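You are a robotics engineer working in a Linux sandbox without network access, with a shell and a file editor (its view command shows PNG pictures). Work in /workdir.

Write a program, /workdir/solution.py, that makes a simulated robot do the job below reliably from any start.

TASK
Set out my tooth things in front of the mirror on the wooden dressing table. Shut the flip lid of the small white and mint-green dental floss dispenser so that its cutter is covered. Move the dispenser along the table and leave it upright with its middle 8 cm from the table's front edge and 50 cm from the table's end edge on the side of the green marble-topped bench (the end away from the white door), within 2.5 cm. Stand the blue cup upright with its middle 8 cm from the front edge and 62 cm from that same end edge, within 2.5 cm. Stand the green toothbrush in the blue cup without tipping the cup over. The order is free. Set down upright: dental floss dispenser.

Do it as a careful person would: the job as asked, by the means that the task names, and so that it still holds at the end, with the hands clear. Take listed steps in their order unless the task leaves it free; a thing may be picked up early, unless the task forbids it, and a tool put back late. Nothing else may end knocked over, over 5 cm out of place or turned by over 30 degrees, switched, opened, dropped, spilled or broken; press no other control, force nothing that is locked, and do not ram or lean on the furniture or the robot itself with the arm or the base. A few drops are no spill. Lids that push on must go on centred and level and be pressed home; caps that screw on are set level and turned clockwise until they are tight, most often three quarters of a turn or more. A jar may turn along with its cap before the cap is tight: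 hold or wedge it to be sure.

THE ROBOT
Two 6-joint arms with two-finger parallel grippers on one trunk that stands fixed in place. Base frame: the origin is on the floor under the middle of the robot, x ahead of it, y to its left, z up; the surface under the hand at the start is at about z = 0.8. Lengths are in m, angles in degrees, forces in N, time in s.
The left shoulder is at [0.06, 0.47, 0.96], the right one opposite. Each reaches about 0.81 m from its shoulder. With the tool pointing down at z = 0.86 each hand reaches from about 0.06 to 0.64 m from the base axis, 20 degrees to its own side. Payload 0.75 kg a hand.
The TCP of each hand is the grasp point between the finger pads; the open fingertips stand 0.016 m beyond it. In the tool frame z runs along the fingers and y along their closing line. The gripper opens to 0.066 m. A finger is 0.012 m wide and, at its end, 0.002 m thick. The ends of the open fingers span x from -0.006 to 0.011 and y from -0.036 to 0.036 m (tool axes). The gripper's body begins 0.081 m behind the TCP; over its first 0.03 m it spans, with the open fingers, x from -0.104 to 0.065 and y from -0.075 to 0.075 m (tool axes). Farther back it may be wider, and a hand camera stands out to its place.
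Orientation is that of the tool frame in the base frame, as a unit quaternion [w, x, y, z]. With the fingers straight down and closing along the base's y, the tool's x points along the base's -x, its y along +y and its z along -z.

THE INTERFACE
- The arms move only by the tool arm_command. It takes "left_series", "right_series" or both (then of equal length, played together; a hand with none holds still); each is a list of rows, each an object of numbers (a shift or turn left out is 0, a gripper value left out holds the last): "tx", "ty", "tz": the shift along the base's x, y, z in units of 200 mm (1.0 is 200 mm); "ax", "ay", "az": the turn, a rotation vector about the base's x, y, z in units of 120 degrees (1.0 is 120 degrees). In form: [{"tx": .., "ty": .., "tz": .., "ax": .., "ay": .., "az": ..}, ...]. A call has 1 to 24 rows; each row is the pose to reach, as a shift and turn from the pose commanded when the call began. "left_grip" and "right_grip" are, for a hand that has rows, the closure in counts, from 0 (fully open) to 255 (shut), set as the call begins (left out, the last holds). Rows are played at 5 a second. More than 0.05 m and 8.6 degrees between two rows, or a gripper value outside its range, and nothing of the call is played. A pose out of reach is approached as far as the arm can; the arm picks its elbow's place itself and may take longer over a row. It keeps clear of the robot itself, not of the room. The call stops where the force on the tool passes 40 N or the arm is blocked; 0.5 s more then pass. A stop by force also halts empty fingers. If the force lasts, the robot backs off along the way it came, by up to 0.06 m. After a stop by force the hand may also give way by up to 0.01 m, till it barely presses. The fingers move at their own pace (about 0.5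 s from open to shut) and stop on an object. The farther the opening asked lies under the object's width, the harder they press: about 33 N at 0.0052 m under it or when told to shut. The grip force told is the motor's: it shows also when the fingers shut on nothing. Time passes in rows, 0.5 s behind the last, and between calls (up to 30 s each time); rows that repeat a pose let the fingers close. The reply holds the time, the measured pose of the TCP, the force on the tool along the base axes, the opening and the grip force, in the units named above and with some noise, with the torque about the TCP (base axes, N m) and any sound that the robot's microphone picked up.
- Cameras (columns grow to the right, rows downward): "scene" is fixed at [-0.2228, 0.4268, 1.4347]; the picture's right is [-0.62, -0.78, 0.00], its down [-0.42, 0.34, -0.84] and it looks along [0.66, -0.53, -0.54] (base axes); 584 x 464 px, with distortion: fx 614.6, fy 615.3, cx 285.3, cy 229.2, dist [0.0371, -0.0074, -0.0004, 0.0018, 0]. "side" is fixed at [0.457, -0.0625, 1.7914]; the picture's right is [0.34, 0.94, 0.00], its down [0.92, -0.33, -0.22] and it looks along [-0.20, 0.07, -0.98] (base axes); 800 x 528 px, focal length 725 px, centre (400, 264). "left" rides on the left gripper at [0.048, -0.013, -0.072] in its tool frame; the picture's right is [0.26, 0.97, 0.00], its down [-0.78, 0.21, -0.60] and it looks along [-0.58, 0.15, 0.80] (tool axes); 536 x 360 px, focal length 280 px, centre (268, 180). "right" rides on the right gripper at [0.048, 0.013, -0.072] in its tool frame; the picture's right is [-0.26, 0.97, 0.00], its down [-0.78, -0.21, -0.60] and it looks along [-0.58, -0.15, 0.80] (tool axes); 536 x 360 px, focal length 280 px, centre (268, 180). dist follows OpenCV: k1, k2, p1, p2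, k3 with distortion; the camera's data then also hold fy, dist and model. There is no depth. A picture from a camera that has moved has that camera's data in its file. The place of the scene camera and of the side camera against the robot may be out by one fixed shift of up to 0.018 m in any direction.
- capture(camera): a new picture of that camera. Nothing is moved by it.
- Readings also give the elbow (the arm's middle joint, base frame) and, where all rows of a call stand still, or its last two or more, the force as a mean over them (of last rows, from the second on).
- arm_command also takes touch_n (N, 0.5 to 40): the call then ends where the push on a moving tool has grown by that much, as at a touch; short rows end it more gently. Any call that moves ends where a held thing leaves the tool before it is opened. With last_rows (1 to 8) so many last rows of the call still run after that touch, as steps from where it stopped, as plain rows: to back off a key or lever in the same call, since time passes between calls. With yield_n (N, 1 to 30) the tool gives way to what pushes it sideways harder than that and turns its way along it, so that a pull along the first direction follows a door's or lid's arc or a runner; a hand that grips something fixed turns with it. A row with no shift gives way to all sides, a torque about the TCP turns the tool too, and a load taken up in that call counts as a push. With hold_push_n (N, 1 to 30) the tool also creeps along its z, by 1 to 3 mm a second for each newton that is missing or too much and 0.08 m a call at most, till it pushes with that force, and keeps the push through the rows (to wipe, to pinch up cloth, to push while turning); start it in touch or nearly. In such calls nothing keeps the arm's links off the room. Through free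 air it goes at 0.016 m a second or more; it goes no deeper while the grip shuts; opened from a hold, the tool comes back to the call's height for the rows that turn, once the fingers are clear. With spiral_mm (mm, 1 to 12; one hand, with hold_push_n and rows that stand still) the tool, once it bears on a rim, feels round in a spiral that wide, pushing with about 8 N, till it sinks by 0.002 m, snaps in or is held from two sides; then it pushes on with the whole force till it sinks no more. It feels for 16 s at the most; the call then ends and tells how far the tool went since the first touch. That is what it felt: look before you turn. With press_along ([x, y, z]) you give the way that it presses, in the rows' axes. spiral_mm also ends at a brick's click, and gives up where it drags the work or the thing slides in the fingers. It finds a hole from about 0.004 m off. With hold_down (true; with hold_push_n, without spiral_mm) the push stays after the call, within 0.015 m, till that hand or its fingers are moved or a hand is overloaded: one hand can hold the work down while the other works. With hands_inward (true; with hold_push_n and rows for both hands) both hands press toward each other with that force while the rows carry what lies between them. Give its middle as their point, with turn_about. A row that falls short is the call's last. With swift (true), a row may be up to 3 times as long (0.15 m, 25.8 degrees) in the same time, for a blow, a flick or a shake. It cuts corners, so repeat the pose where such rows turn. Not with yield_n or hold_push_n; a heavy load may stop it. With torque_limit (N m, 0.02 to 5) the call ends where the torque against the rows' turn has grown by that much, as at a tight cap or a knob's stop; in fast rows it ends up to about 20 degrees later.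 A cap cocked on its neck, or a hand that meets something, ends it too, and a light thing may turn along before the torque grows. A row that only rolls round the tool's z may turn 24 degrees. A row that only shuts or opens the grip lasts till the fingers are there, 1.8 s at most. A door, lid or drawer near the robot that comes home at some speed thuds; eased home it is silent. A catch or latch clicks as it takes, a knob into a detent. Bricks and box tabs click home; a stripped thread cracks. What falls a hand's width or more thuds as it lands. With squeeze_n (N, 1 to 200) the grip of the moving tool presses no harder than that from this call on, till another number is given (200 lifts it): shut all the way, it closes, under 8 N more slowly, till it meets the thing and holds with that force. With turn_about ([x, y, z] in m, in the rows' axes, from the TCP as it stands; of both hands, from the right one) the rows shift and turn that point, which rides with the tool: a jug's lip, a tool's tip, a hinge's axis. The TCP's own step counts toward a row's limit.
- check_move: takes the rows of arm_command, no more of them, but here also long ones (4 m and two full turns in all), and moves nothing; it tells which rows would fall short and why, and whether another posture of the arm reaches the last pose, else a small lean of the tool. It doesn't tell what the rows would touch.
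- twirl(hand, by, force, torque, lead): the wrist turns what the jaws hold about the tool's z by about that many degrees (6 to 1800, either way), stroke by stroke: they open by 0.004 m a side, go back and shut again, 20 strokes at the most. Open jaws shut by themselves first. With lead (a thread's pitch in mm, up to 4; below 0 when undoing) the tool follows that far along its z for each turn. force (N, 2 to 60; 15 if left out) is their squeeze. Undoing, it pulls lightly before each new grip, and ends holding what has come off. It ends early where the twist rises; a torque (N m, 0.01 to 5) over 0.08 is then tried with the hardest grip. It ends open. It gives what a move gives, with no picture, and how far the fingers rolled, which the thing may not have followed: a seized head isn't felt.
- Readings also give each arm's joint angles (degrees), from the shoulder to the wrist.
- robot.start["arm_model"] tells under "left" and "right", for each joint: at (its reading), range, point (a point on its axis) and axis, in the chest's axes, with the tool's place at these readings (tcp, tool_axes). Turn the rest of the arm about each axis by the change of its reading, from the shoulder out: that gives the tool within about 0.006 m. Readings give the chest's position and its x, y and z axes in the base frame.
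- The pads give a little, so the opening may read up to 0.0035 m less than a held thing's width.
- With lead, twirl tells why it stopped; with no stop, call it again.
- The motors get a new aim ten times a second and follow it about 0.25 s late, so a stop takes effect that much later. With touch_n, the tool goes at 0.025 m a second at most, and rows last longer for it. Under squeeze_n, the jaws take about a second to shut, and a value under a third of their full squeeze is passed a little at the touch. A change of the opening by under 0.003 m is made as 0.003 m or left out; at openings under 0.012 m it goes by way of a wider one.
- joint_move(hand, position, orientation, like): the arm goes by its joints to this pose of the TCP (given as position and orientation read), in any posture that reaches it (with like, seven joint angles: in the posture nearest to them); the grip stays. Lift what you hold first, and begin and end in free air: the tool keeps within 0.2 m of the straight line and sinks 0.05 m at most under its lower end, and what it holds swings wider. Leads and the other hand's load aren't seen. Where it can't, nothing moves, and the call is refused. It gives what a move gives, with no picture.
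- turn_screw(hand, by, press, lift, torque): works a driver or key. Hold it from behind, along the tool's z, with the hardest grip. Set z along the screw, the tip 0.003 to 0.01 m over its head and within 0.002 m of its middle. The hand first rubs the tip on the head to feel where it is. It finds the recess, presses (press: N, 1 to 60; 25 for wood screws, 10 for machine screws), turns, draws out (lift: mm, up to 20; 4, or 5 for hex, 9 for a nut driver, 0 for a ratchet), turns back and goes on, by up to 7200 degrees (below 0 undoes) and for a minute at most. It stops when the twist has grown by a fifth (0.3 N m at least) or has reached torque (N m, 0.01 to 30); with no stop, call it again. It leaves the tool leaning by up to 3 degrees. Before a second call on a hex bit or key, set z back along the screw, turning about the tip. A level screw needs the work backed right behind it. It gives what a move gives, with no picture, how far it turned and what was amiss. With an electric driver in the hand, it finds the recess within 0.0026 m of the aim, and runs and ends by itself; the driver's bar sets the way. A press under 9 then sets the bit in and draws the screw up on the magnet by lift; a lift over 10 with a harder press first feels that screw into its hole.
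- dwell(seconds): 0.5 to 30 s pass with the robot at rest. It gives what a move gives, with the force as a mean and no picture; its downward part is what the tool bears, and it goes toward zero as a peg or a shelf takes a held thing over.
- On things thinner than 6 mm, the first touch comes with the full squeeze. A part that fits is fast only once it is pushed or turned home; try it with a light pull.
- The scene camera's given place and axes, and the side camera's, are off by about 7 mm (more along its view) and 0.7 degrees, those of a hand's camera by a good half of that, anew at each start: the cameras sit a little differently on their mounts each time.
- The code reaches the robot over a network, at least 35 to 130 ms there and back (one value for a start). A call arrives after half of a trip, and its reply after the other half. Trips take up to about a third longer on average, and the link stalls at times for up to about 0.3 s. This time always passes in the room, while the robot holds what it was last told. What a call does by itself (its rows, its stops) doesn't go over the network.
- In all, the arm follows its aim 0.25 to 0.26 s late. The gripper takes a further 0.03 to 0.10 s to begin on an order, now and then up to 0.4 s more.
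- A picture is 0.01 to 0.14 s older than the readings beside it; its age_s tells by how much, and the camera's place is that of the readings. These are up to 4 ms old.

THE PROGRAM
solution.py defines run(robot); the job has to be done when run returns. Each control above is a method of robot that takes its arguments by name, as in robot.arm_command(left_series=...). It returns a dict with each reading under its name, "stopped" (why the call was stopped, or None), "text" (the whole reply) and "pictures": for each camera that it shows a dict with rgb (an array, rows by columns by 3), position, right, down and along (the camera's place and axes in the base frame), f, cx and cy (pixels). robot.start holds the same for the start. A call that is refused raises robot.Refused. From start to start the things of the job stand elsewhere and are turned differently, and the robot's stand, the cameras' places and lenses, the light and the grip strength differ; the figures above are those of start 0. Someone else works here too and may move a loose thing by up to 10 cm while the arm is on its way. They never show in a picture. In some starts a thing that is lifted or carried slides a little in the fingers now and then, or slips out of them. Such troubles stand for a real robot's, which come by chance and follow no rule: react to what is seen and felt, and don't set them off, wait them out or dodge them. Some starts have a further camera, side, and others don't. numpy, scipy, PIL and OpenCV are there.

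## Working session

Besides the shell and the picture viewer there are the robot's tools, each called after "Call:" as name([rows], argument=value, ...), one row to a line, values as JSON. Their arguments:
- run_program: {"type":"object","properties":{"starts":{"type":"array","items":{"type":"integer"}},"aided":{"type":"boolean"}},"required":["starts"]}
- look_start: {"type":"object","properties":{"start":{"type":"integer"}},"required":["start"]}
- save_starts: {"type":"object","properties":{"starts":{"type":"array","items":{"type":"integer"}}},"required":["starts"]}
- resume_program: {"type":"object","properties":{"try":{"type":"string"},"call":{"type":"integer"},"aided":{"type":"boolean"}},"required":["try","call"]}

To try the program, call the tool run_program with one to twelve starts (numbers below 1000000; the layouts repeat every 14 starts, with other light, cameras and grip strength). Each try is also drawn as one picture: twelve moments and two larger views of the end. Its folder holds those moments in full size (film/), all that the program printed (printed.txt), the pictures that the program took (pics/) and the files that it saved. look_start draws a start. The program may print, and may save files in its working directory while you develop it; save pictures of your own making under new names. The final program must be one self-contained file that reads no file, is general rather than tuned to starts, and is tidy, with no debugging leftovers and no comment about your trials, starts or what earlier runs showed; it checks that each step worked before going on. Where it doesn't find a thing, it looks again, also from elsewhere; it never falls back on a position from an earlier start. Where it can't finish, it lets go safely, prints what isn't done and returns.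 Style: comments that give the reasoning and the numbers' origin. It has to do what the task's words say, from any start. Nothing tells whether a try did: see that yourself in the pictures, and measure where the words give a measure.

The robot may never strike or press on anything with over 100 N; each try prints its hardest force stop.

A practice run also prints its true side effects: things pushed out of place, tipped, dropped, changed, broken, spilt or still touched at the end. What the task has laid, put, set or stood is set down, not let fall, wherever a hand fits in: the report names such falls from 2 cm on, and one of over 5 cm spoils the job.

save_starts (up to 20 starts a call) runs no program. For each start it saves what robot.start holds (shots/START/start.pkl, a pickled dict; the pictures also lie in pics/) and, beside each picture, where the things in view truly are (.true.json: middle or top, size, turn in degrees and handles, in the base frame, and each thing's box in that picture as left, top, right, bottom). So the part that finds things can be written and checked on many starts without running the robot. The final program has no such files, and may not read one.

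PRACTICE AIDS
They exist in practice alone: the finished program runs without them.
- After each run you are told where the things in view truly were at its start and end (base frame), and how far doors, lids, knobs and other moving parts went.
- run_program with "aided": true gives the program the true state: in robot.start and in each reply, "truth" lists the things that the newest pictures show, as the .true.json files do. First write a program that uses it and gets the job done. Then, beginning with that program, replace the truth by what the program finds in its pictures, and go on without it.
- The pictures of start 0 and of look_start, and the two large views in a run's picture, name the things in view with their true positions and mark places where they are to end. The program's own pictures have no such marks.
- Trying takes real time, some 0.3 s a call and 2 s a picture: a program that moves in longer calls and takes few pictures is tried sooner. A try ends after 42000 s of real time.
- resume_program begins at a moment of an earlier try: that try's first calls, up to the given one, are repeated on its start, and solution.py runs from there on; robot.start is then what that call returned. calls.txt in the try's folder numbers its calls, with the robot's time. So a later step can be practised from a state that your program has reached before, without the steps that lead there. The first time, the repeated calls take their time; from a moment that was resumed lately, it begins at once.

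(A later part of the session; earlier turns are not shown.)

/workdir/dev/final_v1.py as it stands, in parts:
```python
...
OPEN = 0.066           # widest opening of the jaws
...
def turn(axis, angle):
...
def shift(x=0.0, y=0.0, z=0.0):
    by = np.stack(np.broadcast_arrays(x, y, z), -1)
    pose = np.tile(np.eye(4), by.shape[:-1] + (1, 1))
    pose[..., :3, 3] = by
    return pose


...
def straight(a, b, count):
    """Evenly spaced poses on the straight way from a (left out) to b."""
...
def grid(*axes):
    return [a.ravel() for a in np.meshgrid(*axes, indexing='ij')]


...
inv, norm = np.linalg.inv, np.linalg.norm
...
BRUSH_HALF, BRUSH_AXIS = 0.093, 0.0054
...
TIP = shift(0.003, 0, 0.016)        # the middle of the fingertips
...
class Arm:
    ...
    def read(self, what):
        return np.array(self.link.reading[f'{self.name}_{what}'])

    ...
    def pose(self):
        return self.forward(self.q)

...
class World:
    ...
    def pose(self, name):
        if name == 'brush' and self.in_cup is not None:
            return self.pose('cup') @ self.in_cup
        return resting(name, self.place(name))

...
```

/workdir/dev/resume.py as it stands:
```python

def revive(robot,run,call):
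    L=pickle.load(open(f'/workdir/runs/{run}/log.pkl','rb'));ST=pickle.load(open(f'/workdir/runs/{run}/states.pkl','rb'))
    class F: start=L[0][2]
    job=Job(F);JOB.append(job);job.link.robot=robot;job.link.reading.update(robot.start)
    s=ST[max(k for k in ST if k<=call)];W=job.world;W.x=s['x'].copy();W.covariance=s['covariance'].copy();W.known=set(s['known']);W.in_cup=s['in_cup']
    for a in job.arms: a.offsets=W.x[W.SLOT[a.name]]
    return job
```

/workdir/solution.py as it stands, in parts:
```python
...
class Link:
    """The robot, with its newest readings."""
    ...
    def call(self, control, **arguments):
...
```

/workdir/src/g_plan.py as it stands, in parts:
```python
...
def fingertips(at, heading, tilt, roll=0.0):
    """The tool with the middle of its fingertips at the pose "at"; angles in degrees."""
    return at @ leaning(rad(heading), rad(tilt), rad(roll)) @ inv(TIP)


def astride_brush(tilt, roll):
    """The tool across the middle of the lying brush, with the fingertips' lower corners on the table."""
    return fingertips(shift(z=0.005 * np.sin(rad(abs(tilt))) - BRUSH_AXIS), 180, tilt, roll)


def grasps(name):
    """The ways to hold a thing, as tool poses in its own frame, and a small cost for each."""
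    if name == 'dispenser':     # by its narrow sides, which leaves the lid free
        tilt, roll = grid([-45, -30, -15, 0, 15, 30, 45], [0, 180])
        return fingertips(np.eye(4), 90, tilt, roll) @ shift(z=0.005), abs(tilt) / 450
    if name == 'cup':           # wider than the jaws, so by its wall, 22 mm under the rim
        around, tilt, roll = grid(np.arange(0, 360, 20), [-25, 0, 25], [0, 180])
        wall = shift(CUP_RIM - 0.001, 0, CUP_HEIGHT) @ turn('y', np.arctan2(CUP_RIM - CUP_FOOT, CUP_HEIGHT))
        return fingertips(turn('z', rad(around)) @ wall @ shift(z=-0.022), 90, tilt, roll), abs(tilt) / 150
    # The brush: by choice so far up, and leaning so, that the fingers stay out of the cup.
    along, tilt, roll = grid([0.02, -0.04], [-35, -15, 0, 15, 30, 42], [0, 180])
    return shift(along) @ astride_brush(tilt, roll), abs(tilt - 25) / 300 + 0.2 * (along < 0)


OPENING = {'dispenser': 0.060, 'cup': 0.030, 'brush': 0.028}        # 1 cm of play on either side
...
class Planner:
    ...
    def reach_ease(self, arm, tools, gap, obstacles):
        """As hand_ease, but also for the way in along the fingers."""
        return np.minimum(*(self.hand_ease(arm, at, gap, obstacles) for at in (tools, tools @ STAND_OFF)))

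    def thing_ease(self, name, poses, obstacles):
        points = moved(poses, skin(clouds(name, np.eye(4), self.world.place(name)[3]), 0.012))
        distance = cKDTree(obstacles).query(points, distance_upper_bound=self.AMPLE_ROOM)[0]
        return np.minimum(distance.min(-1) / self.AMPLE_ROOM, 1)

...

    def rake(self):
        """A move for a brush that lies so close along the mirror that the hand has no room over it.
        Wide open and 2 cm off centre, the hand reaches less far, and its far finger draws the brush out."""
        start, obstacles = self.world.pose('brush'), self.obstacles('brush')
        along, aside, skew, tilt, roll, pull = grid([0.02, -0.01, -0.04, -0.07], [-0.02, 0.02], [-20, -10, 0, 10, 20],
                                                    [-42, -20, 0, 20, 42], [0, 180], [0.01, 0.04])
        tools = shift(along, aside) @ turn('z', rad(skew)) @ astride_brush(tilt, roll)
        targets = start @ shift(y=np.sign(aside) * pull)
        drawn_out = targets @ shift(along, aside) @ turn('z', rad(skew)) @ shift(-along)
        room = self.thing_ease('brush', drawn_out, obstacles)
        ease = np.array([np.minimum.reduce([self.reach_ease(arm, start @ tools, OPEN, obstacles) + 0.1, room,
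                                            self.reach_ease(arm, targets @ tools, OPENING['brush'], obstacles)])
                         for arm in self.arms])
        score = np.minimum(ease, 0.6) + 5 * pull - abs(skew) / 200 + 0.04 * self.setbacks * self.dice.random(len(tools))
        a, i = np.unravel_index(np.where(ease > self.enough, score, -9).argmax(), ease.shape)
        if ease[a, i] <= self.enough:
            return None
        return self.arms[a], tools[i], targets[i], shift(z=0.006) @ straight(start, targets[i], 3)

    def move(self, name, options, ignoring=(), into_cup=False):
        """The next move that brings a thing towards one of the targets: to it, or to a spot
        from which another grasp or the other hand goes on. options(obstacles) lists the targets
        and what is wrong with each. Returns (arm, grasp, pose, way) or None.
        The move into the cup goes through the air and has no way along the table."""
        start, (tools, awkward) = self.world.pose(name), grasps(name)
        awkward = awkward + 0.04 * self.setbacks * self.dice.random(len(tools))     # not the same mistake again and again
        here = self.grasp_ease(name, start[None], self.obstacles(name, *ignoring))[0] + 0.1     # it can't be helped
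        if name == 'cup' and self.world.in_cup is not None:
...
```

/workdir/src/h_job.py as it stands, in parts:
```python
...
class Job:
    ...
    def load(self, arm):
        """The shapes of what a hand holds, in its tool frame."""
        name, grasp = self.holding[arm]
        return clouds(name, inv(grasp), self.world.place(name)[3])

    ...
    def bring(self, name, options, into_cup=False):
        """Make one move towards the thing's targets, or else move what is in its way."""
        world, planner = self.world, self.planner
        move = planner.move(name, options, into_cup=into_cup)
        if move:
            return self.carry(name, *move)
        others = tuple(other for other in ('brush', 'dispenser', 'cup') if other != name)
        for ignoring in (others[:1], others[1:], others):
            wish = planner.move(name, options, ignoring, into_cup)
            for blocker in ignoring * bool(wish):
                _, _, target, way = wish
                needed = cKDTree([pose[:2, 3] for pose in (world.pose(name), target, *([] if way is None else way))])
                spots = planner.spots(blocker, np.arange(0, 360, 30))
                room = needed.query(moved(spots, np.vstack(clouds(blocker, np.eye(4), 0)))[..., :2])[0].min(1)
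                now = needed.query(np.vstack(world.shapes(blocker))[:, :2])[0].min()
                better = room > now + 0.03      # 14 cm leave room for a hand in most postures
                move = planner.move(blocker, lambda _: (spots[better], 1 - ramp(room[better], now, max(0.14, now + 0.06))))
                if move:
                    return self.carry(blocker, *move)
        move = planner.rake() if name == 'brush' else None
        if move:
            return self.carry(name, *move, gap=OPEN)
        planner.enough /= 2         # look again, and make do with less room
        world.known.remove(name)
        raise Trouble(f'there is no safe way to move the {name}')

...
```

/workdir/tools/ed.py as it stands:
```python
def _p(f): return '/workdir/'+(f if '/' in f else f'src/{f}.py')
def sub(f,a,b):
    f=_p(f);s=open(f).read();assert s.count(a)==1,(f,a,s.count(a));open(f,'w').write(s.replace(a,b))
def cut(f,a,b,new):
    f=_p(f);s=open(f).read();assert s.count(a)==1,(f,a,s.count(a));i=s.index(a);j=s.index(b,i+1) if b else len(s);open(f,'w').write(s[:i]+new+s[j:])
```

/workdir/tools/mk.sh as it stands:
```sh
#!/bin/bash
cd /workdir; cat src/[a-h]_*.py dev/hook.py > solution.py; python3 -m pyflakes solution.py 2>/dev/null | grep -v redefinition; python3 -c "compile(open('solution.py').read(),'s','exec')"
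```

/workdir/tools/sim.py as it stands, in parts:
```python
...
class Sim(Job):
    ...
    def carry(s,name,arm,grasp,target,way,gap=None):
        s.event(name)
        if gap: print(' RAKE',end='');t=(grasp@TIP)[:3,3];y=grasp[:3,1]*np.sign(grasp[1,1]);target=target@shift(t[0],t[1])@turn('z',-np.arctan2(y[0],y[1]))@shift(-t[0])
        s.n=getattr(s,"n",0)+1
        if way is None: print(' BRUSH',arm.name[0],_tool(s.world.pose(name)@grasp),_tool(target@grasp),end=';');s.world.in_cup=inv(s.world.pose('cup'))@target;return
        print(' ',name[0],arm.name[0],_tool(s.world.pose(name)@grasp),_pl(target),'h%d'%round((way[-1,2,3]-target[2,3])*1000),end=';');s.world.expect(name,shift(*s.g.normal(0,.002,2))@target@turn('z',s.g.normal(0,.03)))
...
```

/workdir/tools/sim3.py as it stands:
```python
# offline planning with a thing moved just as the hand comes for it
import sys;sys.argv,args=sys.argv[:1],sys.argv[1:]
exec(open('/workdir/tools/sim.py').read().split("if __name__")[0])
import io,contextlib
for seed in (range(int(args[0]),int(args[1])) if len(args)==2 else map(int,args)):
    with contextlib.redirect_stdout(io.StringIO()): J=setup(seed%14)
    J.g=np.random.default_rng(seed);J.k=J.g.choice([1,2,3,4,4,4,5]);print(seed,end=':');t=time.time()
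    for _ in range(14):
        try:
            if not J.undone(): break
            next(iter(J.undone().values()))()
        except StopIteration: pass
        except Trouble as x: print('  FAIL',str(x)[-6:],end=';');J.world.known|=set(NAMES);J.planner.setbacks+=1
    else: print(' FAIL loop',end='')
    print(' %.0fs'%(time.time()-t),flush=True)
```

View /workdir/start0/pics/000_scene.png

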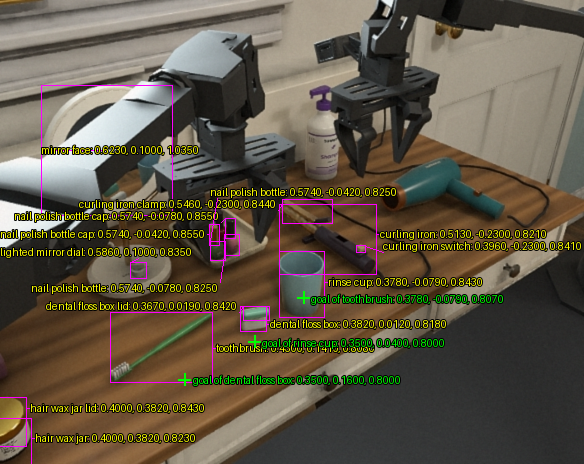

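```bash
cd /workdir; cat src/f_table.py src/e_world.py; python3 - <<'E'
import json,glob
T={}
for f in glob.glob('shots/0/pics/*.true.json'):
    for t in json.load(open(f))['things']: T[t['name']+str(t.get('centre'))]=t
for k,t in T.items(): print({a:b for a,b in t.items() if a!='box'})
E
```

```text
# ---------------------------------------------------------------- the table

def find_edge(views, axis, outward, across, along):
    """The table's edge: of the lines square to this axis, the one with the top's
    wood on its inner side and a change all along it. The robot stands square to the table."""
    score = np.zeros(len(across))
    for view in views:
        sides = []
        for offset in (-0.004, 0.004):
            points = np.full((len(across), len(along), 3), TABLE)
            points[..., axis], points[..., 1 - axis] = across[:, None] + outward * offset, along
            pixels = view.project(points)
            sides.append([sample(image, pixels) for image in (view.seen, view.colour['any'], view.light)])
        (seen_in, other_in, light_in), (seen_out, other_out, light_out) = sides
        change = np.minimum(abs(light_in - light_out) + abs(other_in - other_out), 0.5) - 0.15
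        wood = (other_in < 0.6) & (light_in > -0.45)
        score += (np.where(wood, change, -0.15) * (seen_in * seen_out > 0.99)).sum(1)
    say('edge', across[score.argmax()], score.max())  #DEV
    if score.max() < 12:        # as much as 35 points with the full change
        raise Trouble("the table's edge cannot be made out")
    return across[score.argmax()]


def find_clutter(views, front, end):
    """Points on whatever else stands on the table.

    Wherever a picture shows bare wood, the line of sight was free. What too few
    pictures have cleared in this way counts as taken, from the table upwards.
    """
    xs, ys = np.arange(front + 0.02, front + 0.36, 0.01), np.arange(-0.5, end - 0.02, 0.01)
    zs = TABLE + np.arange(0.006, 0.1, 0.012)
    cells = box(xs, ys, zs).reshape(len(xs) * len(ys), len(zs), 3)
    votes, free = np.zeros((2,) + cells.shape[:2])
    for view in views:
        bare = cv2.erode(np.float32((view.colour['any'] < 0.55) & (view.light > -0.8)), np.ones((3, 3), np.uint8))
        pixels = view.project(cells)
        seen = sample(view.seen, pixels) > 0.99
        votes += seen
        free += seen * sample(bare, pixels)
    taken = np.logical_and.accumulate(free <= 0.25 * votes, axis=1).reshape(len(xs), len(ys), len(zs))
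    return cells.reshape(taken.shape + (3,))[taken & ~binary_erosion(taken)]


# ---------------------------------------------------------------- what is known

class World:
    """A Kalman filter over the arms' joint offsets and the things' places.

    Seeing the same things from several postures tells the offsets. Each sighting
    is first fitted as a new thing, and merged with the known one only if the two
    agree, so that a thing that was moved is simply found at its new place.
    """

    # "Shake" is the newest picture's own error of pose, "sighting" the thing being fitted in it.
    SLOT = {'left': np.arange(0, 6), 'right': np.arange(6, 12), 'shake': np.arange(12, 18),
            'sighting': np.arange(18, 23), 'cup': np.arange(23, 28), 'dispenser': np.arange(28, 33),
            'brush': np.arange(33, 38)}
    OFFSETS = rad([1.2, 1.2, 1.2, 2.5, 2.5, 1.5])       # give the 2 to 6 degrees stated for the tool
    SHAKE = [0.001] * 3 + [rad(0.25)] * 3               # what the offsets leave unexplained in a picture
    # The colour of the whole thing; the part and colour that give it away; that patch's least size.
    LOOKS = {'cup': ('any', 0, 'blue', 0.02), 'dispenser': ('bright', 1, 'mint', 0.006), 'brush': ('any', 0, 'green', 0.008)}
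    # The ways (yaw, bend, tip) in which each may stand or lie.
    RESTS = {'cup': rad(np.vstack([(0, 0, 0), box(range(0, 360, 20), [0], [86])])),
             'dispenser': rad(np.vstack([box(range(0, 360, 20), [110, 55, 0], [0]),
                                         box(range(0, 360, 20), [110, 0], [90, -80])])),
             'brush': rad(box(range(0, 360, 5), [0], [0]))}

    def __init__(self, link, arms):
        self.link, self.arms = link, arms
        self.x, self.covariance = np.zeros(38), np.eye(38)
        self.known, self.blinkers = set(), {}
        self.in_cup = None          # the brush's pose in the cup's frame, once it stands there
        self.told = {arm: inv(arm.read_pose()) @ camera_pose(link.reading['pictures'][arm.name]) for arm in arms}
        self.mounts = dict(self.told)       # the cameras' poses in the tool frames
        for arm in arms:
            self.reset(arm.name, 0, self.OFFSETS)

    def find_mount(self, arm, views):
        """In the mean of pictures from several places the room blurs away, and only the fingers stay sharp."""
        view = self.blinkers[arm] = View(dict(views[0].picture, rgb=np.mean([view.rgb for view in views], 0)))
        view.pose = self.mounts[arm] = true_mount(view, self.told[arm], views[0].gap)
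        view.seen = np.pad(view.seen[12:-12, 12:-12], 12)       # what it has clear in view, with 12 px to spare
        view.hide(both_fingers(FINGER, OPEN) + both_fingers(KNUCKLE, OPEN), 12)

    def reset(self, slot, mean, spread):
        i = self.SLOT[slot]
        self.x[i] = mean
        self.covariance[i] = self.covariance[:, i] = 0
        self.covariance[i, i] = np.square(spread)

    def place(self, name):
        return self.x[self.SLOT[name]].copy()

    def pose(self, name):
        if name == 'brush' and self.in_cup is not None:
            return self.pose('cup') @ self.in_cup
        return resting(name, self.place(name))

    def shapes(self, name):
        return clouds(name, self.pose(name), self.place(name)[3])

    def expect(self, name, pose, bend=None):
        """A hand has left the thing upright at about this pose."""
        bend, doubt = (self.place(name)[3], 0.03) if bend is None else (bend, 0.3)
        yaw = np.arctan2(pose[1, 0], pose[0, 0])
        self.reset(name, np.r_[pose[:2, 3], yaw, bend, 0], [0.005, 0.005, 0.1, doubt, 1e-3])
        self.known.add(name)
        if name == 'cup' and self.in_cup is not None:       # the round cup has no yaw of its own to keep this in
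            self.in_cup = turn('z', yaw) @ self.in_cup

    def camera(self, view, x, shake=True):
        tool = view.arm.forward(view.joints + x[self.SLOT[view.arm.name]])
        return tool @ nudge(x[self.SLOT['shake']] * shake) @ self.mounts[view.arm]

    def in_sight(self, arm, tools, shapes):
        """The share of these shapes that a hand's camera has in view at each tool pose."""
        view = self.blinkers[arm]
        return np.mean([sample(view.seen, view.project(moved(inv(tools), points))).mean(1) for points in shapes], axis=0)

    def shoot(self, arm):
        """Take a picture, with the readings that belong to it."""
        view = View(self.link.call('capture', camera=arm.name)['pictures'][arm.name])
        view.arm, view.gap, view.joints = arm, arm.gap, arm.inverse(view.pose @ inv(self.told[arm]))
        view.pose = self.camera(view, self.x, shake=False)
        for other in self.arms:
            if other is not arm:
                view.hide([moved(other.pose, points) for points in hand_shapes(other.gap)], 3)
        return view

    def look(self, arm, held=None):
        return self.take_in(self.shoot(arm), held)

    def take_in(self, view, held=None):
        """Learn what a picture shows. Its "shows" then has the shapes of the things that were made out."""
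        view.pose = self.mounts[view.arm]
        view.hide(both_fingers(FINGER, view.gap) + both_fingers(KNUCKLE, view.gap), 2)
        self.reset('shake', 0, self.SHAKE)
        view.pose = self.camera(view, self.x)
        view.read_colours([points for name in self.known for points in self.shapes(name)])
        view.shows, seen = {}, view.seen.copy()
        names = sorted(('cup', 'dispenser'), key=lambda name: norm(self.pose(name)[:2, 3] - view.pose[:2, 3]))
        if held is not None:
            view.hide(held, 6)
        elif self.in_cup is None:
            names.append('brush')
        for name in names:          # each may hide those after it
            if self.sight(view, name):
                view.shows[name] = self.shapes(name)
            elif name in self.known and self.missing(view, name):
                self.known.remove(name)
            view.pose = self.camera(view, self.x)
            if name in self.known:
                view.hide(self.shapes(name), 3)
        view.seen = seen
        return view

    def missing(self, view, name):
        """Whether the picture shows bare wood where much of the thing should be."""
        seen, coloured = view.along('not wood', skin(self.shapes(name), 0.006), 4)
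        return seen > 0.3 and coloured < 0.65 * seen and norm(view.pose[:3, 3] - self.pose(name)[:3, 3]) < 0.45

    def guesses(self, view, name):
        """Places at which the thing would explain a patch of its colour, best first."""
        _, part, colour, least = self.LOOKS[name]
        patches = np.uint8(view.colour[colour] * view.seen > 0.6)
        _, _, stats, middles = cv2.connectedComponentsWithStats(cv2.morphologyEx(patches, cv2.MORPH_OPEN, np.ones((2, 2))))
        found = []
        for i in 1 + np.argsort(-stats[1:, cv2.CC_STAT_AREA])[:4]:
            for rest in self.RESTS[name]:
                middle = clouds(name, resting(name, np.r_[0, 0, rest]), rest[1])[part].mean(0)
                spot = view.on_level(middles[i], middle[2])
                scale = view.focal / norm(spot - view.pose[:3, 3])
                in_reach = 0.2 < spot[0] < 0.62 and abs(spot[1]) < 0.42
                too_far = name in self.known and norm(spot[:2] - self.place(name)[:2]) > 0.2    # twice what it may be moved
                if stats[i, cv2.CC_STAT_AREA] < (least * scale) ** 2 or too_far or not in_reach:
                    break
                place = np.r_[(spot - middle)[:2], rest]
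                score, by = view.match(clouds(name, resting(name, place), rest[1]), [c for _, c in parts(name)],
                                       int(scale * (0.06 if name == 'brush' else 0.025)))
                place[:2] += (view.on_level(middles[i] + by, middle[2]) - spot)[:2]
                found.append((score, place))
        found.sort(key=lambda entry: -entry[0])
        return [place for fallen in (False, True)
                for place in [place for score, place in found if score > 0.2 and (place[4] != 0) == fallen][:3]]

    def sight(self, view, name):
        """Look for a thing in a picture and take in what it shows. Returns whether it was made out."""
        new, slot, whole = self.SLOT['sighting'], self.SLOT[name], self.LOOKS[name][0]
        colours = [colour for _, colour in parts(name)]
        active = np.r_[self.SLOT[view.arm.name], self.SLOT['shake'], new]

        def model(x):
            back = view.pose @ inv(self.camera(view, x))
            return clouds(name, back @ resting(name, x[new]), x[new][3])

        def attempt(expected):
            """A fit's quality (2 at best), and whether it can be believed. A new place takes more to believe."""
            x, covariance, in_view, matched = fit_outline(view, colours, whole, model, self.x, self.x, self.covariance, active)
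            fill_score = view.match(model(x), colours, 0)[0] / max(in_view, 0.2)
            if expected:
                good = fill_score > 0.5 and (in_view > 0.45 and matched > 0.6 or in_view > 0.25 and matched > 0.85)
            else:
                good = fill_score > 0.62 and in_view > 0.7 and matched > 0.72
            self.info.append(np.r_[in_view, matched, fill_score * in_view, x[new]])  #DEV
            # One that shows too little to be believed may still cast doubt on a far poorer one.
            quality = min(fill_score, 1) + matched + 0.15 * expected - 0.1 * (abs(x[new][4]) > 0.1) - 0.2 * (not good)
            return [(quality, good, x, covariance)] if good or in_view > 0.4 else []

        fits = []
        self.info = []  #DEV
        if name in self.known and view.along('any', skin(self.shapes(name), 0.006), 0)[0] > 0.3:
            order = np.arange(len(self.x))      # start from what is known, and stay within a nudge of it
            order[new] = slot
            self.x, self.covariance = self.x[order], self.covariance[np.ix_(order, order)]
            self.covariance[new, new] += np.square([0.003, 0.003, 0.05, 0.1, 1e-3])
            fits += attempt(True)
        if not fits or fits[0][0] < 1.7:
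            for place in self.guesses(view, name):
                self.reset('sighting', place, [0.1, 0.1, 1.0, 0.5, 0.2 if place[4] else 1e-3])
                fits += attempt(False)
        _, good, x, covariance = max(fits, key=lambda fit: fit[0], default=(0, False, None, None))
        if not good:
            return False
        compare = np.zeros((5, len(x)))
        compare[range(5), new], compare[range(5), slot] = 1, -1
        change = compare @ x
        change[2] = wrapped(change[2])
        doubt = compare @ covariance @ compare.T + np.diag([0.0003, 0.0003, rad(0.3), rad(1), rad(0.3)]) ** 2
        if name in self.known and change @ inv(doubt) @ change < 25:        # within five standard deviations
            gain = covariance @ compare.T @ inv(doubt)
            x, covariance = x - gain @ change, covariance - gain @ compare @ covariance
        else:
            order = np.arange(len(x))
            order[slot], order[new] = new, slot
            x, covariance = x[order], covariance[np.ix_(order, order)]
        self.x, self.covariance = x, (covariance + covariance.T) / 2
        self.known.add(name)
        for arm in self.arms:
            arm.offsets = x[self.SLOT[arm.name]]
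        return True

    def find_standing(self, views):
        """Look for the brush's green neck above the cup: at one and the same place in the
        newest view and in another, whose line of sight crosses it at 25 degrees or more."""
        around, x, y = grid(rad(np.arange(0, 360, 4)), np.arange(-0.024, 0.013, 0.006), np.arange(-0.018, 0.019, 0.006))
        poses = leaning_in_cup(around, x, y, CUP_RIM - 0.007)
        neck = moved(self.pose('cup') @ poses, box(np.linspace(0, 0.06, 10), [0], [0]))
        sights = np.array([view.pose[:3, 3] - neck.mean((0, 1)) for view in views])
        sights /= norm(sights, axis=1)[:, None]
        green = np.array([view.along('green', neck, 3)[1] for view in views])
        share = np.minimum(green[-1], green[sights @ sights[-1] < np.cos(rad(25))].max(0, initial=0))
        self.info = share.max()  #DEV
        self.in_cup = poses[share.argmax()] if share.max() > 0.6 and 'cup' in self.known else None
        (self.known.discard if self.in_cup is None else self.known.add)('brush')
        return self.in_cup is not None

    def true_grasp(self, view, tool, grasp):
        """How the brush really lies in the fingers: it can slide along itself, and swing about their closing line."""
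        swing, slide = grid(rad(np.arange(-28, 29, 2)), np.arange(-0.024, 0.025, 0.004))
        grasps = shift(slide) @ grasp @ TIP @ turn('y', swing) @ inv(TIP)
        axis = moved(tool @ inv(grasps), box(np.r_[np.linspace(-0.09, -0.02, 15), -0.1, -0.104], [0], [0]))
        handle, past_tail = view.along('green', axis[:, :15], 1)[1], view.along('green', axis[:, 15:], 0)[1]
        score = handle - 0.3 * past_tail - 0.3 * abs(swing) - 3 * abs(slide)
        best = score.argmax()
        self.info = np.degrees(swing[best]), slide[best] * 1000, handle[best], score[best], score[len(score) // 2]  #DEV
        tail_off = norm(axis[best, 0] - axis[len(axis) // 2, 0])        # up to 1 cm is the two arms' own error
        return grasps[best] if handle[best] > 0.6 and tail_off > 0.01 else grasp


{'name': 'dental floss box lid', 'centre': [0.367, 0.019, 0.842], 'handles': [[0.364, 0.02, 0.85]], 'moves': 'turns', 'axis': [-0.41, -0.91, 0.0], 'pivot': [0.375, 0.015, 0.836], 'now': 110.0, 'shut_open': [0.0, 130.0]}
{'name': 'dental floss box', 'centre': [0.382, 0.012, 0.818], 'size': [0.04, 0.016, 0.036], 'yaw': 66.0, 'tilt': 0, 'foot_top_z': [0.8, 0.836]}
{'name': 'dressing table', 'top': [0.362, -0.06, 0.8], 'size': [0.5, 0.16], 'yaw': -90.0}
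{'name': 'rinse cup', 'centre': [0.378, -0.079, 0.843], 'size': [0.07, 0.068, 0.085], 'yaw': -162.0, 'tilt': 0, 'foot_top_z': [0.8, 0.885]}
{'name': 'toothbrush', 'centre': [0.43, 0.141, 0.808], 'size': [0.186, 0.011, 0.016], 'yaw': 100.0, 'tilt': 0, 'foot_top_z': [0.8, 0.816]}
{'name': 'curling iron switch', 'centre': [0.396, -0.23, 0.841], 'handles': [[0.396, -0.23, 0.842]], 'moves': 'slides', 'axis': [1.0, 0.0, 0.0], 'now': 0.0, 'shut_open': [0.0, 0.022]}
{'name': 'mirror face', 'centre': [0.623, 0.1, 1.035], 'handles': [[0.622, 0.1, 1.135]], 'moves': 'turns', 'axis': [0.0, 1.0, 0.0], 'pivot': [0.622, 0.1, 1.035], 'now': 0.0, 'shut_open': [0.0, 40.0]}
{'name': 'hair wax jar lid', 'centre': [0.4, 0.382, 0.843], 'size': [0.064, 0.064, 0.013], 'yaw': -91.0, 'tilt': 0, 'foot_top_z': [0.836, 0.849]}
{'name': 'curling iron', 'centre': [0.513, -0.23, 0.821], 'size': [0.283, 0.056, 0.042], 'yaw': 0.0, 'tilt': 0, 'foot_top_z': [0.8, 0.842]}
{'name': 'hair wax jar', 'centre': [0.4, 0.382, 0.823], 'size': [0.062, 0.062, 0.046], 'yaw': -91.0, 'tilt': 0, 'foot_top_z': [0.8, 0.846]}
{'name': 'nail polish bottle cap', 'centre': [0.574, -0.078, 0.855], 'size': [0.016, 0.016, 0.034], 'yaw': -85.0, 'tilt': 0, 'foot_top_z': [0.838, 0.872]}
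{'name': 'nail polish bottle cap', 'centre': [0.574, -0.042, 0.855], 'size': [0.016, 0.016, 0.034], 'yaw': -82.0, 'tilt': 0, 'foot_top_z': [0.838, 0.872]}
{'name': 'lighted mirror dial', 'centre': [0.586, 0.1, 0.835], 'handles': [[0.586, 0.1, 0.84]], 'moves': 'turns', 'axis': [0.0, 0.0, -1.0], 'pivot': [0.586, 0.1, 0.826], 'now': 0.0, 'shut_open': [0.0, 120.0]}
{'name': 'curling iron clamp', 'centre': [0.546, -0.23, 0.844], 'handles': [[0.482, -0.23, 0.864]], 'moves': 'turns', 'axis': [0.0, -1.0, 0.0], 'pivot': [0.51, -0.23, 0.838], 'now': -0.0, 'shut_open': [0.0, 25.0]}
{'name': 'nail polish bottle', 'centre': [0.574, -0.078, 0.825], 'size': [0.027, 0.027, 0.042], 'yaw': -85.0, 'tilt': 0, 'foot_top_z': [0.804, 0.846]}
{'name': 'nail polish bottle', 'centre': [0.574, -0.042, 0.825], 'size': [0.027, 0.027, 0.042], 'yaw': -82.0, 'tilt': 0, 'foot_top_z': [0.804, 0.846]}
```

```bash
cd /workdir; cp src/g_plan.py dev/g_plan_rake1.py; python3 - <<'E'
exec(open('/workdir/tools/ed.py').read())
cut('g_plan','    def rake(self):','    def move(self, name, options','''    def rake(self, name):
        """A short move for a thing so close before the mirror that the hand has no room over it. Wide open,
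        off centre and askew, the hand reaches less far, and its far finger draws the thing out."""
        start, obstacles, plain = self.world.pose(name), self.obstacles(name), grasps(name)[0]
        spare = (OPEN - OPENING[name]) / 2
        g, aside, skew, pull = grid(range(len(plain)), [-spare, spare], rad([-25, -12, 0, 12, 25]), [0.01, 0.04])
        tips = shift(*(start @ plain[g] @ TIP)[:, :3, 3].T)
        tools = tips @ turn('z', skew) @ inv(tips) @ start @ plain[g] @ shift(y=aside)
        drawn = shift(-pull) @ tools
        room = self.thing_ease(name, drawn @ inv(plain[g]), obstacles)
        ease = np.array([np.minimum.reduce([self.reach_ease(arm, tools, OPEN, obstacles) + 0.1, room,
                                            self.reach_ease(arm, drawn, OPENING[name], obstacles)]) for arm in self.arms])
        score = np.minimum(ease, 0.6) + 5 * pull - 0.3 * abs(skew) + 0.04 * self.setbacks * self.dice.random(len(tools))
        a, i = np.unravel_index(np.where(ease > self.enough, score, -9).argmax(), ease.shape)
        if ease[a, i] <= self.enough:
            return None
        target = shift(-pull[i]) @ start
        return self.arms[a], inv(start) @ tools[i], target, shift(z=0.006) @ straight(start, target, 3)

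''')
sub('g_plan','''def astride_brush(tilt, roll):
    """The tool across the middle of the lying brush, with the fingertips' lower corners on the table."""
    return fingertips(shift(z=0.005 * np.sin(rad(abs(tilt))) - BRUSH_AXIS), 180, tilt, roll)


''','')
sub('g_plan','''    return shift(along) @ astride_brush(tilt, roll), abs(tilt - 25) / 300 + 0.2 * (along < 0)''',
'''    corners_on_table = shift(along, 0, 0.005 * np.sin(rad(abs(tilt))) - BRUSH_AXIS)
    return fingertips(corners_on_table, 180, tilt, roll), abs(tilt - 25) / 300 + 0.2 * (along < 0)''')
sub('h_job',"move = planner.rake() if name == 'brush' else None","move = planner.rake(name) if name != 'cup' else None     # the cup can be taken by its near wall")
E
grep -n "along, tilt, roll" -B2 -A4 dev/final_v1.py | head -20
python3 - <<'E'
s=open('/workdir/tools/sim.py').read()
a=s.index("        if gap: print(' RAKE'");b=s.index("\n",a)
s=s[:a]+"        if gap: print(' RAKE',end='');t=(grasp@TIP)[:3,3];y=grasp[:3,1]*np.sign(grasp[1,1]);target=target@shift(t[0],t[1])@turn('z',-np.arctan2(y[0],y[1])*(name=='brush'))@shift(-t[0]*(name=='brush'))"+s[b:]
open('/workdir/tools/sim.py','w').write(s)
E
(OMP_NUM_THREADS=1 timeout 560 python3 tools/sim3.py 0 60 > view/s3a.txt 2>&1 &  OMP_NUM_THREADS=1 timeout 560 python3 tools/sim3.py 170 230 > view/s3b.txt 2>&1; wait); cat view/s3a.txt view/s3b.txt | wc -l; grep -h "FAIL\|RAKE\|Error" view/s3a.txt view/s3b.txt
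```

```text
820-        return fingertips(turn('z', rad(around)) @ wall @ shift(z=-0.022), 90, tilt, roll), abs(tilt) / 150
821-    # The brush, with the tips at the table: by choice so far up, and leaning so, that the fingers stay out of the cup.
822:    along, tilt, roll = grid([0.02, -0.04], [-35, -15, 0, 15, 30, 42], [0, 180])
823-    tips = shift(along, 0, 0.005 * np.sin(rad(abs(tilt))) - BRUSH_AXIS)
824-    return fingertips(tips, 180, tilt, roll), abs(tilt - 25) / 300 + 0.2 * (along < 0)
825-
826-
120
2:  d l -121/15 354,159,180 h14; LID l;  c r 60/4 354,39,0 h14; MOVED b 254,131,95; RAKE  b l -85/15 469,129,95 h6; BRUSH l -87/30 15/38; 5s
4:  d r -165/0 416,-80,60 h14;  d r 151/15 446,-40,0 h14; LID r; MOVED d 212,-114,-0; RAKE  d r 78/45 435,-110,-0 h6;  d r 90/30 346,110,-15 h28;  c r -0/4 346,-10,0 h14; BRUSH l 79/15 -90/53; 8s
6:  d l -111/30 347,59,180 h14; LID l;  c r 180/4 347,-61,0 h14; MOVED b 261,80,97; RAKE  b l -71/30 473,79,109 h6; BRUSH l -71/30 -30/38; 5s
44:  d l -121/15 354,159,180 h14; LID l;  c r 60/4 354,39,0 h14; MOVED b 251,136,94; RAKE  b l -86/0 466,135,94 h6; BRUSH l -85/30 15/38; 5s
53:  d r 3/15 343,62,180 h14; LID l;  c r 180/4 343,-58,0 h14; MOVED b 264,82,-113; RAKE  b l -88/35 459,91,-88 h6; BRUSH l 92/0 -120/68; 5s
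58:  d l -121/15 354,159,180 h14; LID l;  c r 60/4 354,39,0 h14; MOVED b 262,85,91; RAKE  b l -64/42 484,86,116 h6; BRUSH l -65/30 15/38; 4s
172:  d r -165/0 416,-80,60 h14;  d r 149/15 446,-40,0 h14; MOVED d 267,1,0;  FAIL penser;  FAIL penser; RAKE  d l -65/45 495,-1,0 h6;  d r 92/30 446,-40,0 h14; LID r;  d l -93/45 346,110,0 h14;  c r 100/4 346,-10,0 h14; BRUSH l 79/15 -90/53; 11s
215:  d r -34/15 360,40,0 h14; LID r;  d l 91/0 350,110,0 h14;  c r -0/4 350,-10,0 h14; MOVED b 266,134,-84; RAKE  b l -72/35 485,133,-72 h6; BRUSH l 111/0 -120/68; 6s
228:  d r -165/0 416,-80,60 h14;  d r 150/15 446,-40,0 h14; LID r; MOVED d 260,25,-2;  FAIL penser; RAKE  d r 63/30 484,29,-2 h6;  d r 89/45 346,110,15 h28;  c r 60/4 346,-10,0 h14; BRUSH l 79/15 -90/53; 9s
```

```bash
cd /workdir; python3 - <<'E'
exec(open('/workdir/tools/ed.py').read())
sub('h_job',"move = planner.rake(name) if name != 'cup' else None     # the cup can be taken by its near wall","move = planner.rake(name)")
sub('g_plan','''        spare = (OPEN - OPENING[name]) / 2
''','''        if name == 'cup' or start[0, 3] < self.front + 0.18:        # the cup can be taken by its near wall
            return None
        spare = (OPEN - OPENING[name]) / 2
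''')
sub('g_plan','''    # The brush: by choice so far up, and leaning so, that the fingers stay out of the cup.''','''    # The brush, with the tips at the table: by choice so far up, and leaning so, that the fingers stay out of the cup.''')
sub('g_plan','''    corners_on_table = shift(along, 0, 0.005 * np.sin(rad(abs(tilt))) - BRUSH_AXIS)
    return fingertips(corners_on_table, 180''','''    tips = shift(along, 0, 0.005 * np.sin(rad(abs(tilt))) - BRUSH_AXIS)
    return fingertips(tips, 180''')
E
(OMP_NUM_THREADS=1 timeout 560 python3 tools/sim2.py 0 60 > view/s2a.txt 2>&1 &  OMP_NUM_THREADS=1 timeout 560 python3 tools/sim3.py 60 130 > view/s3b.txt 2>&1; wait); wc -l view/s2a.txt view/s3b.txt; grep -h "FAIL\|RAKE\|Error" view/s2a.txt view/s3b.txt; bash tools/mk.sh; cat dev/hook.py | head -80; cat tools/show.sh
```

```text
   60 view/s2a.txt
   70 view/s3b.txt
  130 total
44 f0.22 e0.56 c418,72,0 d369,-10,6 b470,130,-82 |  d r 96/15 277,-40,0 h14; LID r; RAKE  b l -70/15 449,130,-70 h6;  d r 89/15 297,62,0 h14;  c l -80/4 297,-58,0 h14; BRUSH l 112/0 -120/68; 9s
104:  d l -111/30 347,59,180 h14; LID l;  c r 180/4 347,-61,0 h14; MOVED b 260,42,99; RAKE  b l -81/30 468,39,99 h6; BRUSH l -80/30 -30/38; 5s
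109:  d r 3/15 343,62,180 h14; LID l;  c r 180/4 343,-58,0 h14; MOVED b 272,67,-117; RAKE  b l 38/30 463,88,-142 h6; BRUSH l 36/15 -105/53; 5s
128:  d l -121/15 354,159,180 h14; LID l;  c r 60/4 354,39,0 h14; MOVED b 256,128,88; RAKE  b l -80/30 475,129,100 h6; BRUSH l -79/30 15/38; 4s
import pickle,time,os,sys,traceback
np.set_printoptions(precision=1,suppress=True,linewidth=220,floatmode='fixed',sign=' ')
NAMES={'cup':'rinse cup','dispenser':'dental floss box','brush':'toothbrush','lid':'dental floss box lid'}
LOG=[];TRUTH={};OUT=open('dev.txt','w');STATES={};JOB=[]
def say(*a): print(f'[{len(LOG)-1}]',*a,file=OUT,flush=True)
_call=Link.call
def _logged(self,control,**kw):
    if not LOG: LOG.append(('start',{},self.robot.start));TRUTH.update({t['name']:t for t in self.robot.start.get('truth',[]) or []})
    if control=='capture' and JOB:
        W=JOB[0].world;STATES[len(LOG)]=dict(x=W.x.copy(),covariance=W.covariance.copy(),known=set(W.known),in_cup=W.in_cup,holding={a.name:h for a,h in JOB[0].holding.items()})
    o=_call(self,control,**kw);LOG.append((control,kw,o));TRUTH.update({t['name']:t for t in o.get('truth',[]) or []})
    if o.get('stopped'): say('STOPPED',o['stopped'])
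    if o.get('heard'): say('HEARD',o['heard'])
    return o
Link.call=_logged
def tr(n):
    t=TRUTH.get(NAMES[n],{});return ' '.join(str(t[k]) for k in('centre','yaw','tilt','now') if k in t)
def note(job,arm,pose):
    say('  tip',(inv(pose@HINGE)@arm.pose@TIP)[:3,3]*1000,arm.read('ft_force'),'lid',tr('lid').split(' ')[-1],'| body',tr('dispenser'))
def _wrap(cls,name,before=None,after=None):
    f=getattr(cls,name)
    def g(self,*a,**k):
        t=time.process_time()
        if before: before(self,*a,**k)
        r=f(self,*a,**k)
        if after: after(self,r,time.process_time()-t,*a,**k)
        return r
    setattr(cls,name,g)
def _pl(P): return np.r_[P[:3,3]*1000,np.degrees(np.arctan2(P[1,0],P[0,0]))]
def _tool(P): return 'head %.0f tilt %.0f'%(np.degrees(np.arctan2(P[1,2],P[0,2])),np.degrees(np.arccos(np.clip(-P[2,2],-1,1))))
_U=[1000,1000,57.3,57.3,57.3]
_wrap(World,'look',after=lambda s,r,t,arm,*a,**k: say(' look',arm.name,'%.0fs'%t,'lost:%s'%({'cup','brush','dispenser'}-s.known) if len(s.known)<3 else '',' | '.join(f"{n} {s.place(n)*_U} {tr(n)}" for n in r.shows)) if JOB[0].planner else None)
_wrap(World,'find_standing',after=lambda s,r,t,*a: say('standing',r,s.info,tr('brush')))
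_wrap(World,'true_grasp',after=lambda s,r,t,view,tool,g: say('true_grasp',np.round(s.info,2),'changed' if r is not g else '',list(view.shows),'dist %.2f'%norm(view.pose[:3,3]-tool[:3,3]),'mid off',((tool@inv(g))[:3,3]-TRUTH.get('toothbrush',{}).get('centre',0))*1000))
_wrap(Job,'survey',after=lambda s,r,t: say('surveyed',{k:v*1000 for k,v in s.goals.items()},np.degrees(s.world.x[:12]),'%.0fs'%t,*[f"\n    {n} {s.world.place(n)*_U} {tr(n)}" for n in s.world.known]))
_wrap(Planner,'move',after=lambda s,r,t,name,o,*a,**k: say('plan',name,'%.0fs'%t,*a,*([r[0].name,_tool(s.world.pose(name)@r[1]),'to',_pl(r[2]),'lift',None if r[3] is None else round((r[3][-1,2,3]-r[2][2,3])*1000)] if r else ['NONE'])))
_wrap(Job,'grip',after=lambda s,r,t,arm,name,grasp,*a: say('grip',arm.name,name,'gap',arm.gap,'err',between(r,grasp)[0]*1000))
for _n in ('shut_lid','set_out','stand_brush','find','inspect'): _wrap(Job,_n,before=lambda s,*a,_n=_n: say('==',_n,*a))
_wrap(Job,'__init__',before=lambda s,*a: JOB.append(s))
_wrap(Job,'finish',after=lambda s,r,t: say('END',list(s.undone())))
_wrap(Job,'put_back',before=lambda s,a: say('put_back',a.name))
_run=run
def run(robot):
    try: _run(robot)
    finally: pickle.dump(LOG,open('log.pkl','wb'));pickle.dump(STATES,open('states.pkl','wb'))
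#!/bin/bash
# compact event log of runs
for r in "$@"; do echo "#### $r"; grep -v -e ' look ' -e '  tip' -e '^    ' -e surveyed -e '== ' /workdir/runs/$r/dev.txt | cut -c1-${W:-130}; done
```

```bash
cd /workdir/runs; ls -d 022_start104 022_start106 023* 024*; cat 022_start104/printed.txt; wc -l 022_start10[46]/calls.txt; grep -n "capture" 022_start104/calls.txt | cut -c1-100 | tail -40; cat 022_start106/printed.txt;  grep -n "capture" 022_start106/calls.txt | cut -c1-100 | tail -40
```

```text
022_start104
022_start106
023_start105
024_start105
Looking again: the brush is not where it was.
Looking again: there is no safe way to move the brush.
Looking again: there is no safe way to move the brush.
Looking again: there is no safe way to move the brush.
Looking again: there is no safe way to move the brush.
Looking again: there is no safe way to move the brush.
Looking again: there is no safe way to move the brush.
Looking again: there is no safe way to move the brush.
Looking again: there is no safe way to move the brush.
Giving up: things kept going wrong.
Not done: stand the brush in the cup.
  973 022_start104/calls.txt
  999 022_start106/calls.txt
 1972 total
794:794 1594.8 s capture
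797:797 1597.4 s capture
803:803 1617.5 s capture
809:809 1631.7 s capture
814:814 1641.4 s capture
818:818 1652.6 s capture
821:821 1654.8 s capture
824:824 1657.6 s capture
830:830 1677.2 s capture
836:836 1691.3 s capture
841:841 1701.2 s capture
845:845 1712.3 s capture
848:848 1714.6 s capture
851:851 1717.6 s capture
857:857 1737.5 s capture
863:863 1751.6 s capture
868:868 1761.2 s capture
872:872 1772.4 s capture
875:875 1774.6 s capture
878:878 1777.7 s capture
884:884 1797.5 s capture
890:890 1811.7 s capture
895:895 1821.3 s capture
899:899 1832.2 s capture
902:902 1834.6 s capture
905:905 1837.4 s capture
911:911 1857.1 s capture
917:917 1871.3 s capture
922:922 1880.8 s capture
926:926 1892.1 s capture
929:929 1894.5 s capture
932:932 1897.5 s capture
938:938 1917.4 s capture
944:944 1931.1 s capture
949:949 1940.8 s capture
953:953 1952.2 s capture
956:956 1954.8 s capture
959:959 1958.0 s capture
965:965 1977.3 s capture
971:971 1991.5 s capture
Looking again: the brush is not where it was.
Looking again: there is no safe way to move the brush.
Looking again: there is no safe way to move the brush.
Looking again: there is no safe way to move the brush.
Looking again: there is no safe way to move the brush.
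Looking again: there is no safe way to move the brush.
Looking again: there is no safe way to move the brush.
Looking again: there is no safe way to move the brush.
Looking again: there is no safe way to move the brush.
Giving up: things kept going wrong.
Not done: stand the brush in the cup.
811:811 1635.2 s capture
814:814 1637.8 s capture
821:821 1658.7 s capture
828:828 1676.6 s capture
832:832 1685.1 s capture
836:836 1696.2 s capture
839:839 1698.5 s capture
842:842 1701.3 s capture
849:849 1721.7 s capture
856:856 1739.5 s capture
860:860 1747.7 s capture
864:864 1758.1 s capture
867:867 1760.5 s capture
870:870 1763.2 s capture
877:877 1783.4 s capture
884:884 1801.4 s capture
888:888 1810.2 s capture
892:892 1820.4 s capture
895:895 1822.8 s capture
898:898 1825.8 s capture
905:905 1845.8 s capture
912:912 1863.7 s capture
916:916 1872.3 s capture
920:920 1883.0 s capture
923:923 1885.4 s capture
926:926 1888.5 s capture
933:933 1908.2 s capture
940:940 1926.5 s capture
944:944 1934.9 s capture
948:948 1945.5 s capture
951:951 1947.7 s capture
954:954 1950.7 s capture
961:961 1970.6 s capture
968:968 1988.8 s capture
972:972 1997.3 s capture
976:976 2007.4 s capture
979:979 2010.0 s capture
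982:982 2012.9 s capture
989:989 2033.1 s capture
996:996 2051.4 s capture
```

```bash
cd /workdir/runs; for s in 104 106; do awk '{d=$2-p; p=$2; if ($4=="capture" || d>4) printf "%s:%s%s ", $1, $2, ($4=="capture"?"c":"")}' 022_start$s/calls.txt | cut -c1-900; echo; done; sed -n 195,200p 022_start104/calls.txt | cut -c1-200
```

```text
1:0.1c 2:0.2c 7:7.9c 10:11.8c 13:16.1c 14:21.1 17:24.9c 18:29.8 21:34.4c 24:39.3c 27:42.6c 30:46.1c 33:49.0c 38:58.0c 41:61.7c 44:66.4c 45:71.4 48:74.7c 49:79.5 52:84.0c 55:88.9c 56:97.1 58:103.1 63:108.4c 65:110.8c 78:124.8c 81:129.2c 82:134.1 87:139.9c 90:142.4c 128:180.7c 129:186.2 136:197.4c 138:198.8c 154:216.3c 155:221.5 159:230.1 163:233.6c 168:247.2 172:250.3c 177:257.0c 184:266.5c 189:273.4c 196:283.2c 201:290.1c 208:299.8c 213:307.2c 220:317.1c 221:324.2 224:328.4c 227:330.9c 230:333.7c 231:339.5 232:344.3 233:349.4 236:353.9c 237:361.0 242:368.6c 243:372.9 247:378.5c 248:385.6 251:389.7c 254:392.1c 257:395.2c 258:400.7 259:405.5 260:410.6 263:415.1c 264:421.5 269:429.4c 274:438.8c 275:445.6 278:449.7c 281:451.9c 284:454.9c 285:460.3 286:465.1 287:470.2 290:474.7c 291:481.0 296:489.0c 301:499.0c 302:505.7 305:509.7c 308:512.0c 311:514.8c 312:520.2 313:525.0 314:530.2 317:534.6c

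1:0.1c 2:0.2c 7:7.6c 10:11.7c 13:15.9c 14:21.0 17:24.6c 18:29.4 21:33.9c 24:38.8c 27:42.0c 30:45.3c 33:48.5c 38:57.4c 41:61.0c 44:65.5c 45:70.5 48:74.4c 49:79.2 52:83.7c 55:88.7c 56:97.5 60:100.7c 62:102.3c 66:110.5 76:120.1c 77:126.5 80:132.1c 81:137.3 86:143.5c 89:146.7c 128:184.4c 129:190.6 132:199.8 137:207.2c 139:208.8c 151:222.9c 152:230.2 155:238.1 159:241.3c 161:242.7c 174:257.7c 175:262.4 179:270.6 184:275.1c 187:283.4 189:289.4 192:292.1c 197:298.5c 204:307.8c 209:314.2c 216:323.4c 221:329.7c 228:338.9c 233:345.1c 240:354.2c 241:359.7 243:360.8c 244:365.9 246:372.1 247:376.7 251:379.8c 254:382.8c 255:388.8 256:392.9 258:399.1 261:403.0c 262:409.0 265:417.8 268:421.0c 269:426.9 272:429.6c 273:436.4 276:440.3c 279:442.7c 282:445.8c 283:451.1 284:455.7 286:461.6 289:465.9c 290:471.6 293:480.4 296:483.7c 297:489.4 300:492.0c 301:498.8 304:502.4c 307:504.8c 310:507.6c 311:513.1 312:

195 283.1 s arm_command
196 283.2 s capture
197 286.6 s arm_command
198 287.8 s arm_command
199 289.0 s arm_command
200 290.0 s arm_command
```

```bash
cd /workdir; python3 - <<'E'
import pickle,numpy as np
s=pickle.load(open('shots/6/start.pkl','rb'))
open('dev/resume.py','w').write('''
_AM=%r
_li=Link.__init__
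def _li2(self,robot):
    _li(self,robot)
    self.reading.setdefault('arm_model',_AM)
    self.call('dwell',seconds=.5)
    pics={c:self.call('capture',camera=c)['pictures'][c] for c in ('left','right')}
    self.reading['pictures']=pics;self.heard='click'
Link.__init__=_li2
'''%({k:{a:np.array(b).tolist() for a,b in v.items()} if isinstance(v,dict) else v for k,v in s['arm_model'].items()},))
E
bash tools/mk.sh; cat dev/resume.py >> solution.py; cut -c1-200 dev/resume.py
```

```text
_AM={'left': {'at': [61.21, 23.06, 0.0, 56.04, 0.04, 101.75, 61.09], 'range': [[-175.0, 175.0], [-104.0, 70.0], [0.0, 0.0], [2.0, 178.0], [-175.0, 175.0], [-105.0, 126.0], [-175.0, 175.0]], 'point': [
_li=Link.__init__
def _li2(self,robot):
    _li(self,robot)
    self.reading.setdefault('arm_model',_AM)
    self.call('dwell',seconds=.5)
    pics={c:self.call('capture',camera=c)['pictures'][c] for c in ('left','right')}
    self.reading['pictures']=pics;self.heard='click'
Link.__init__=_li2
```

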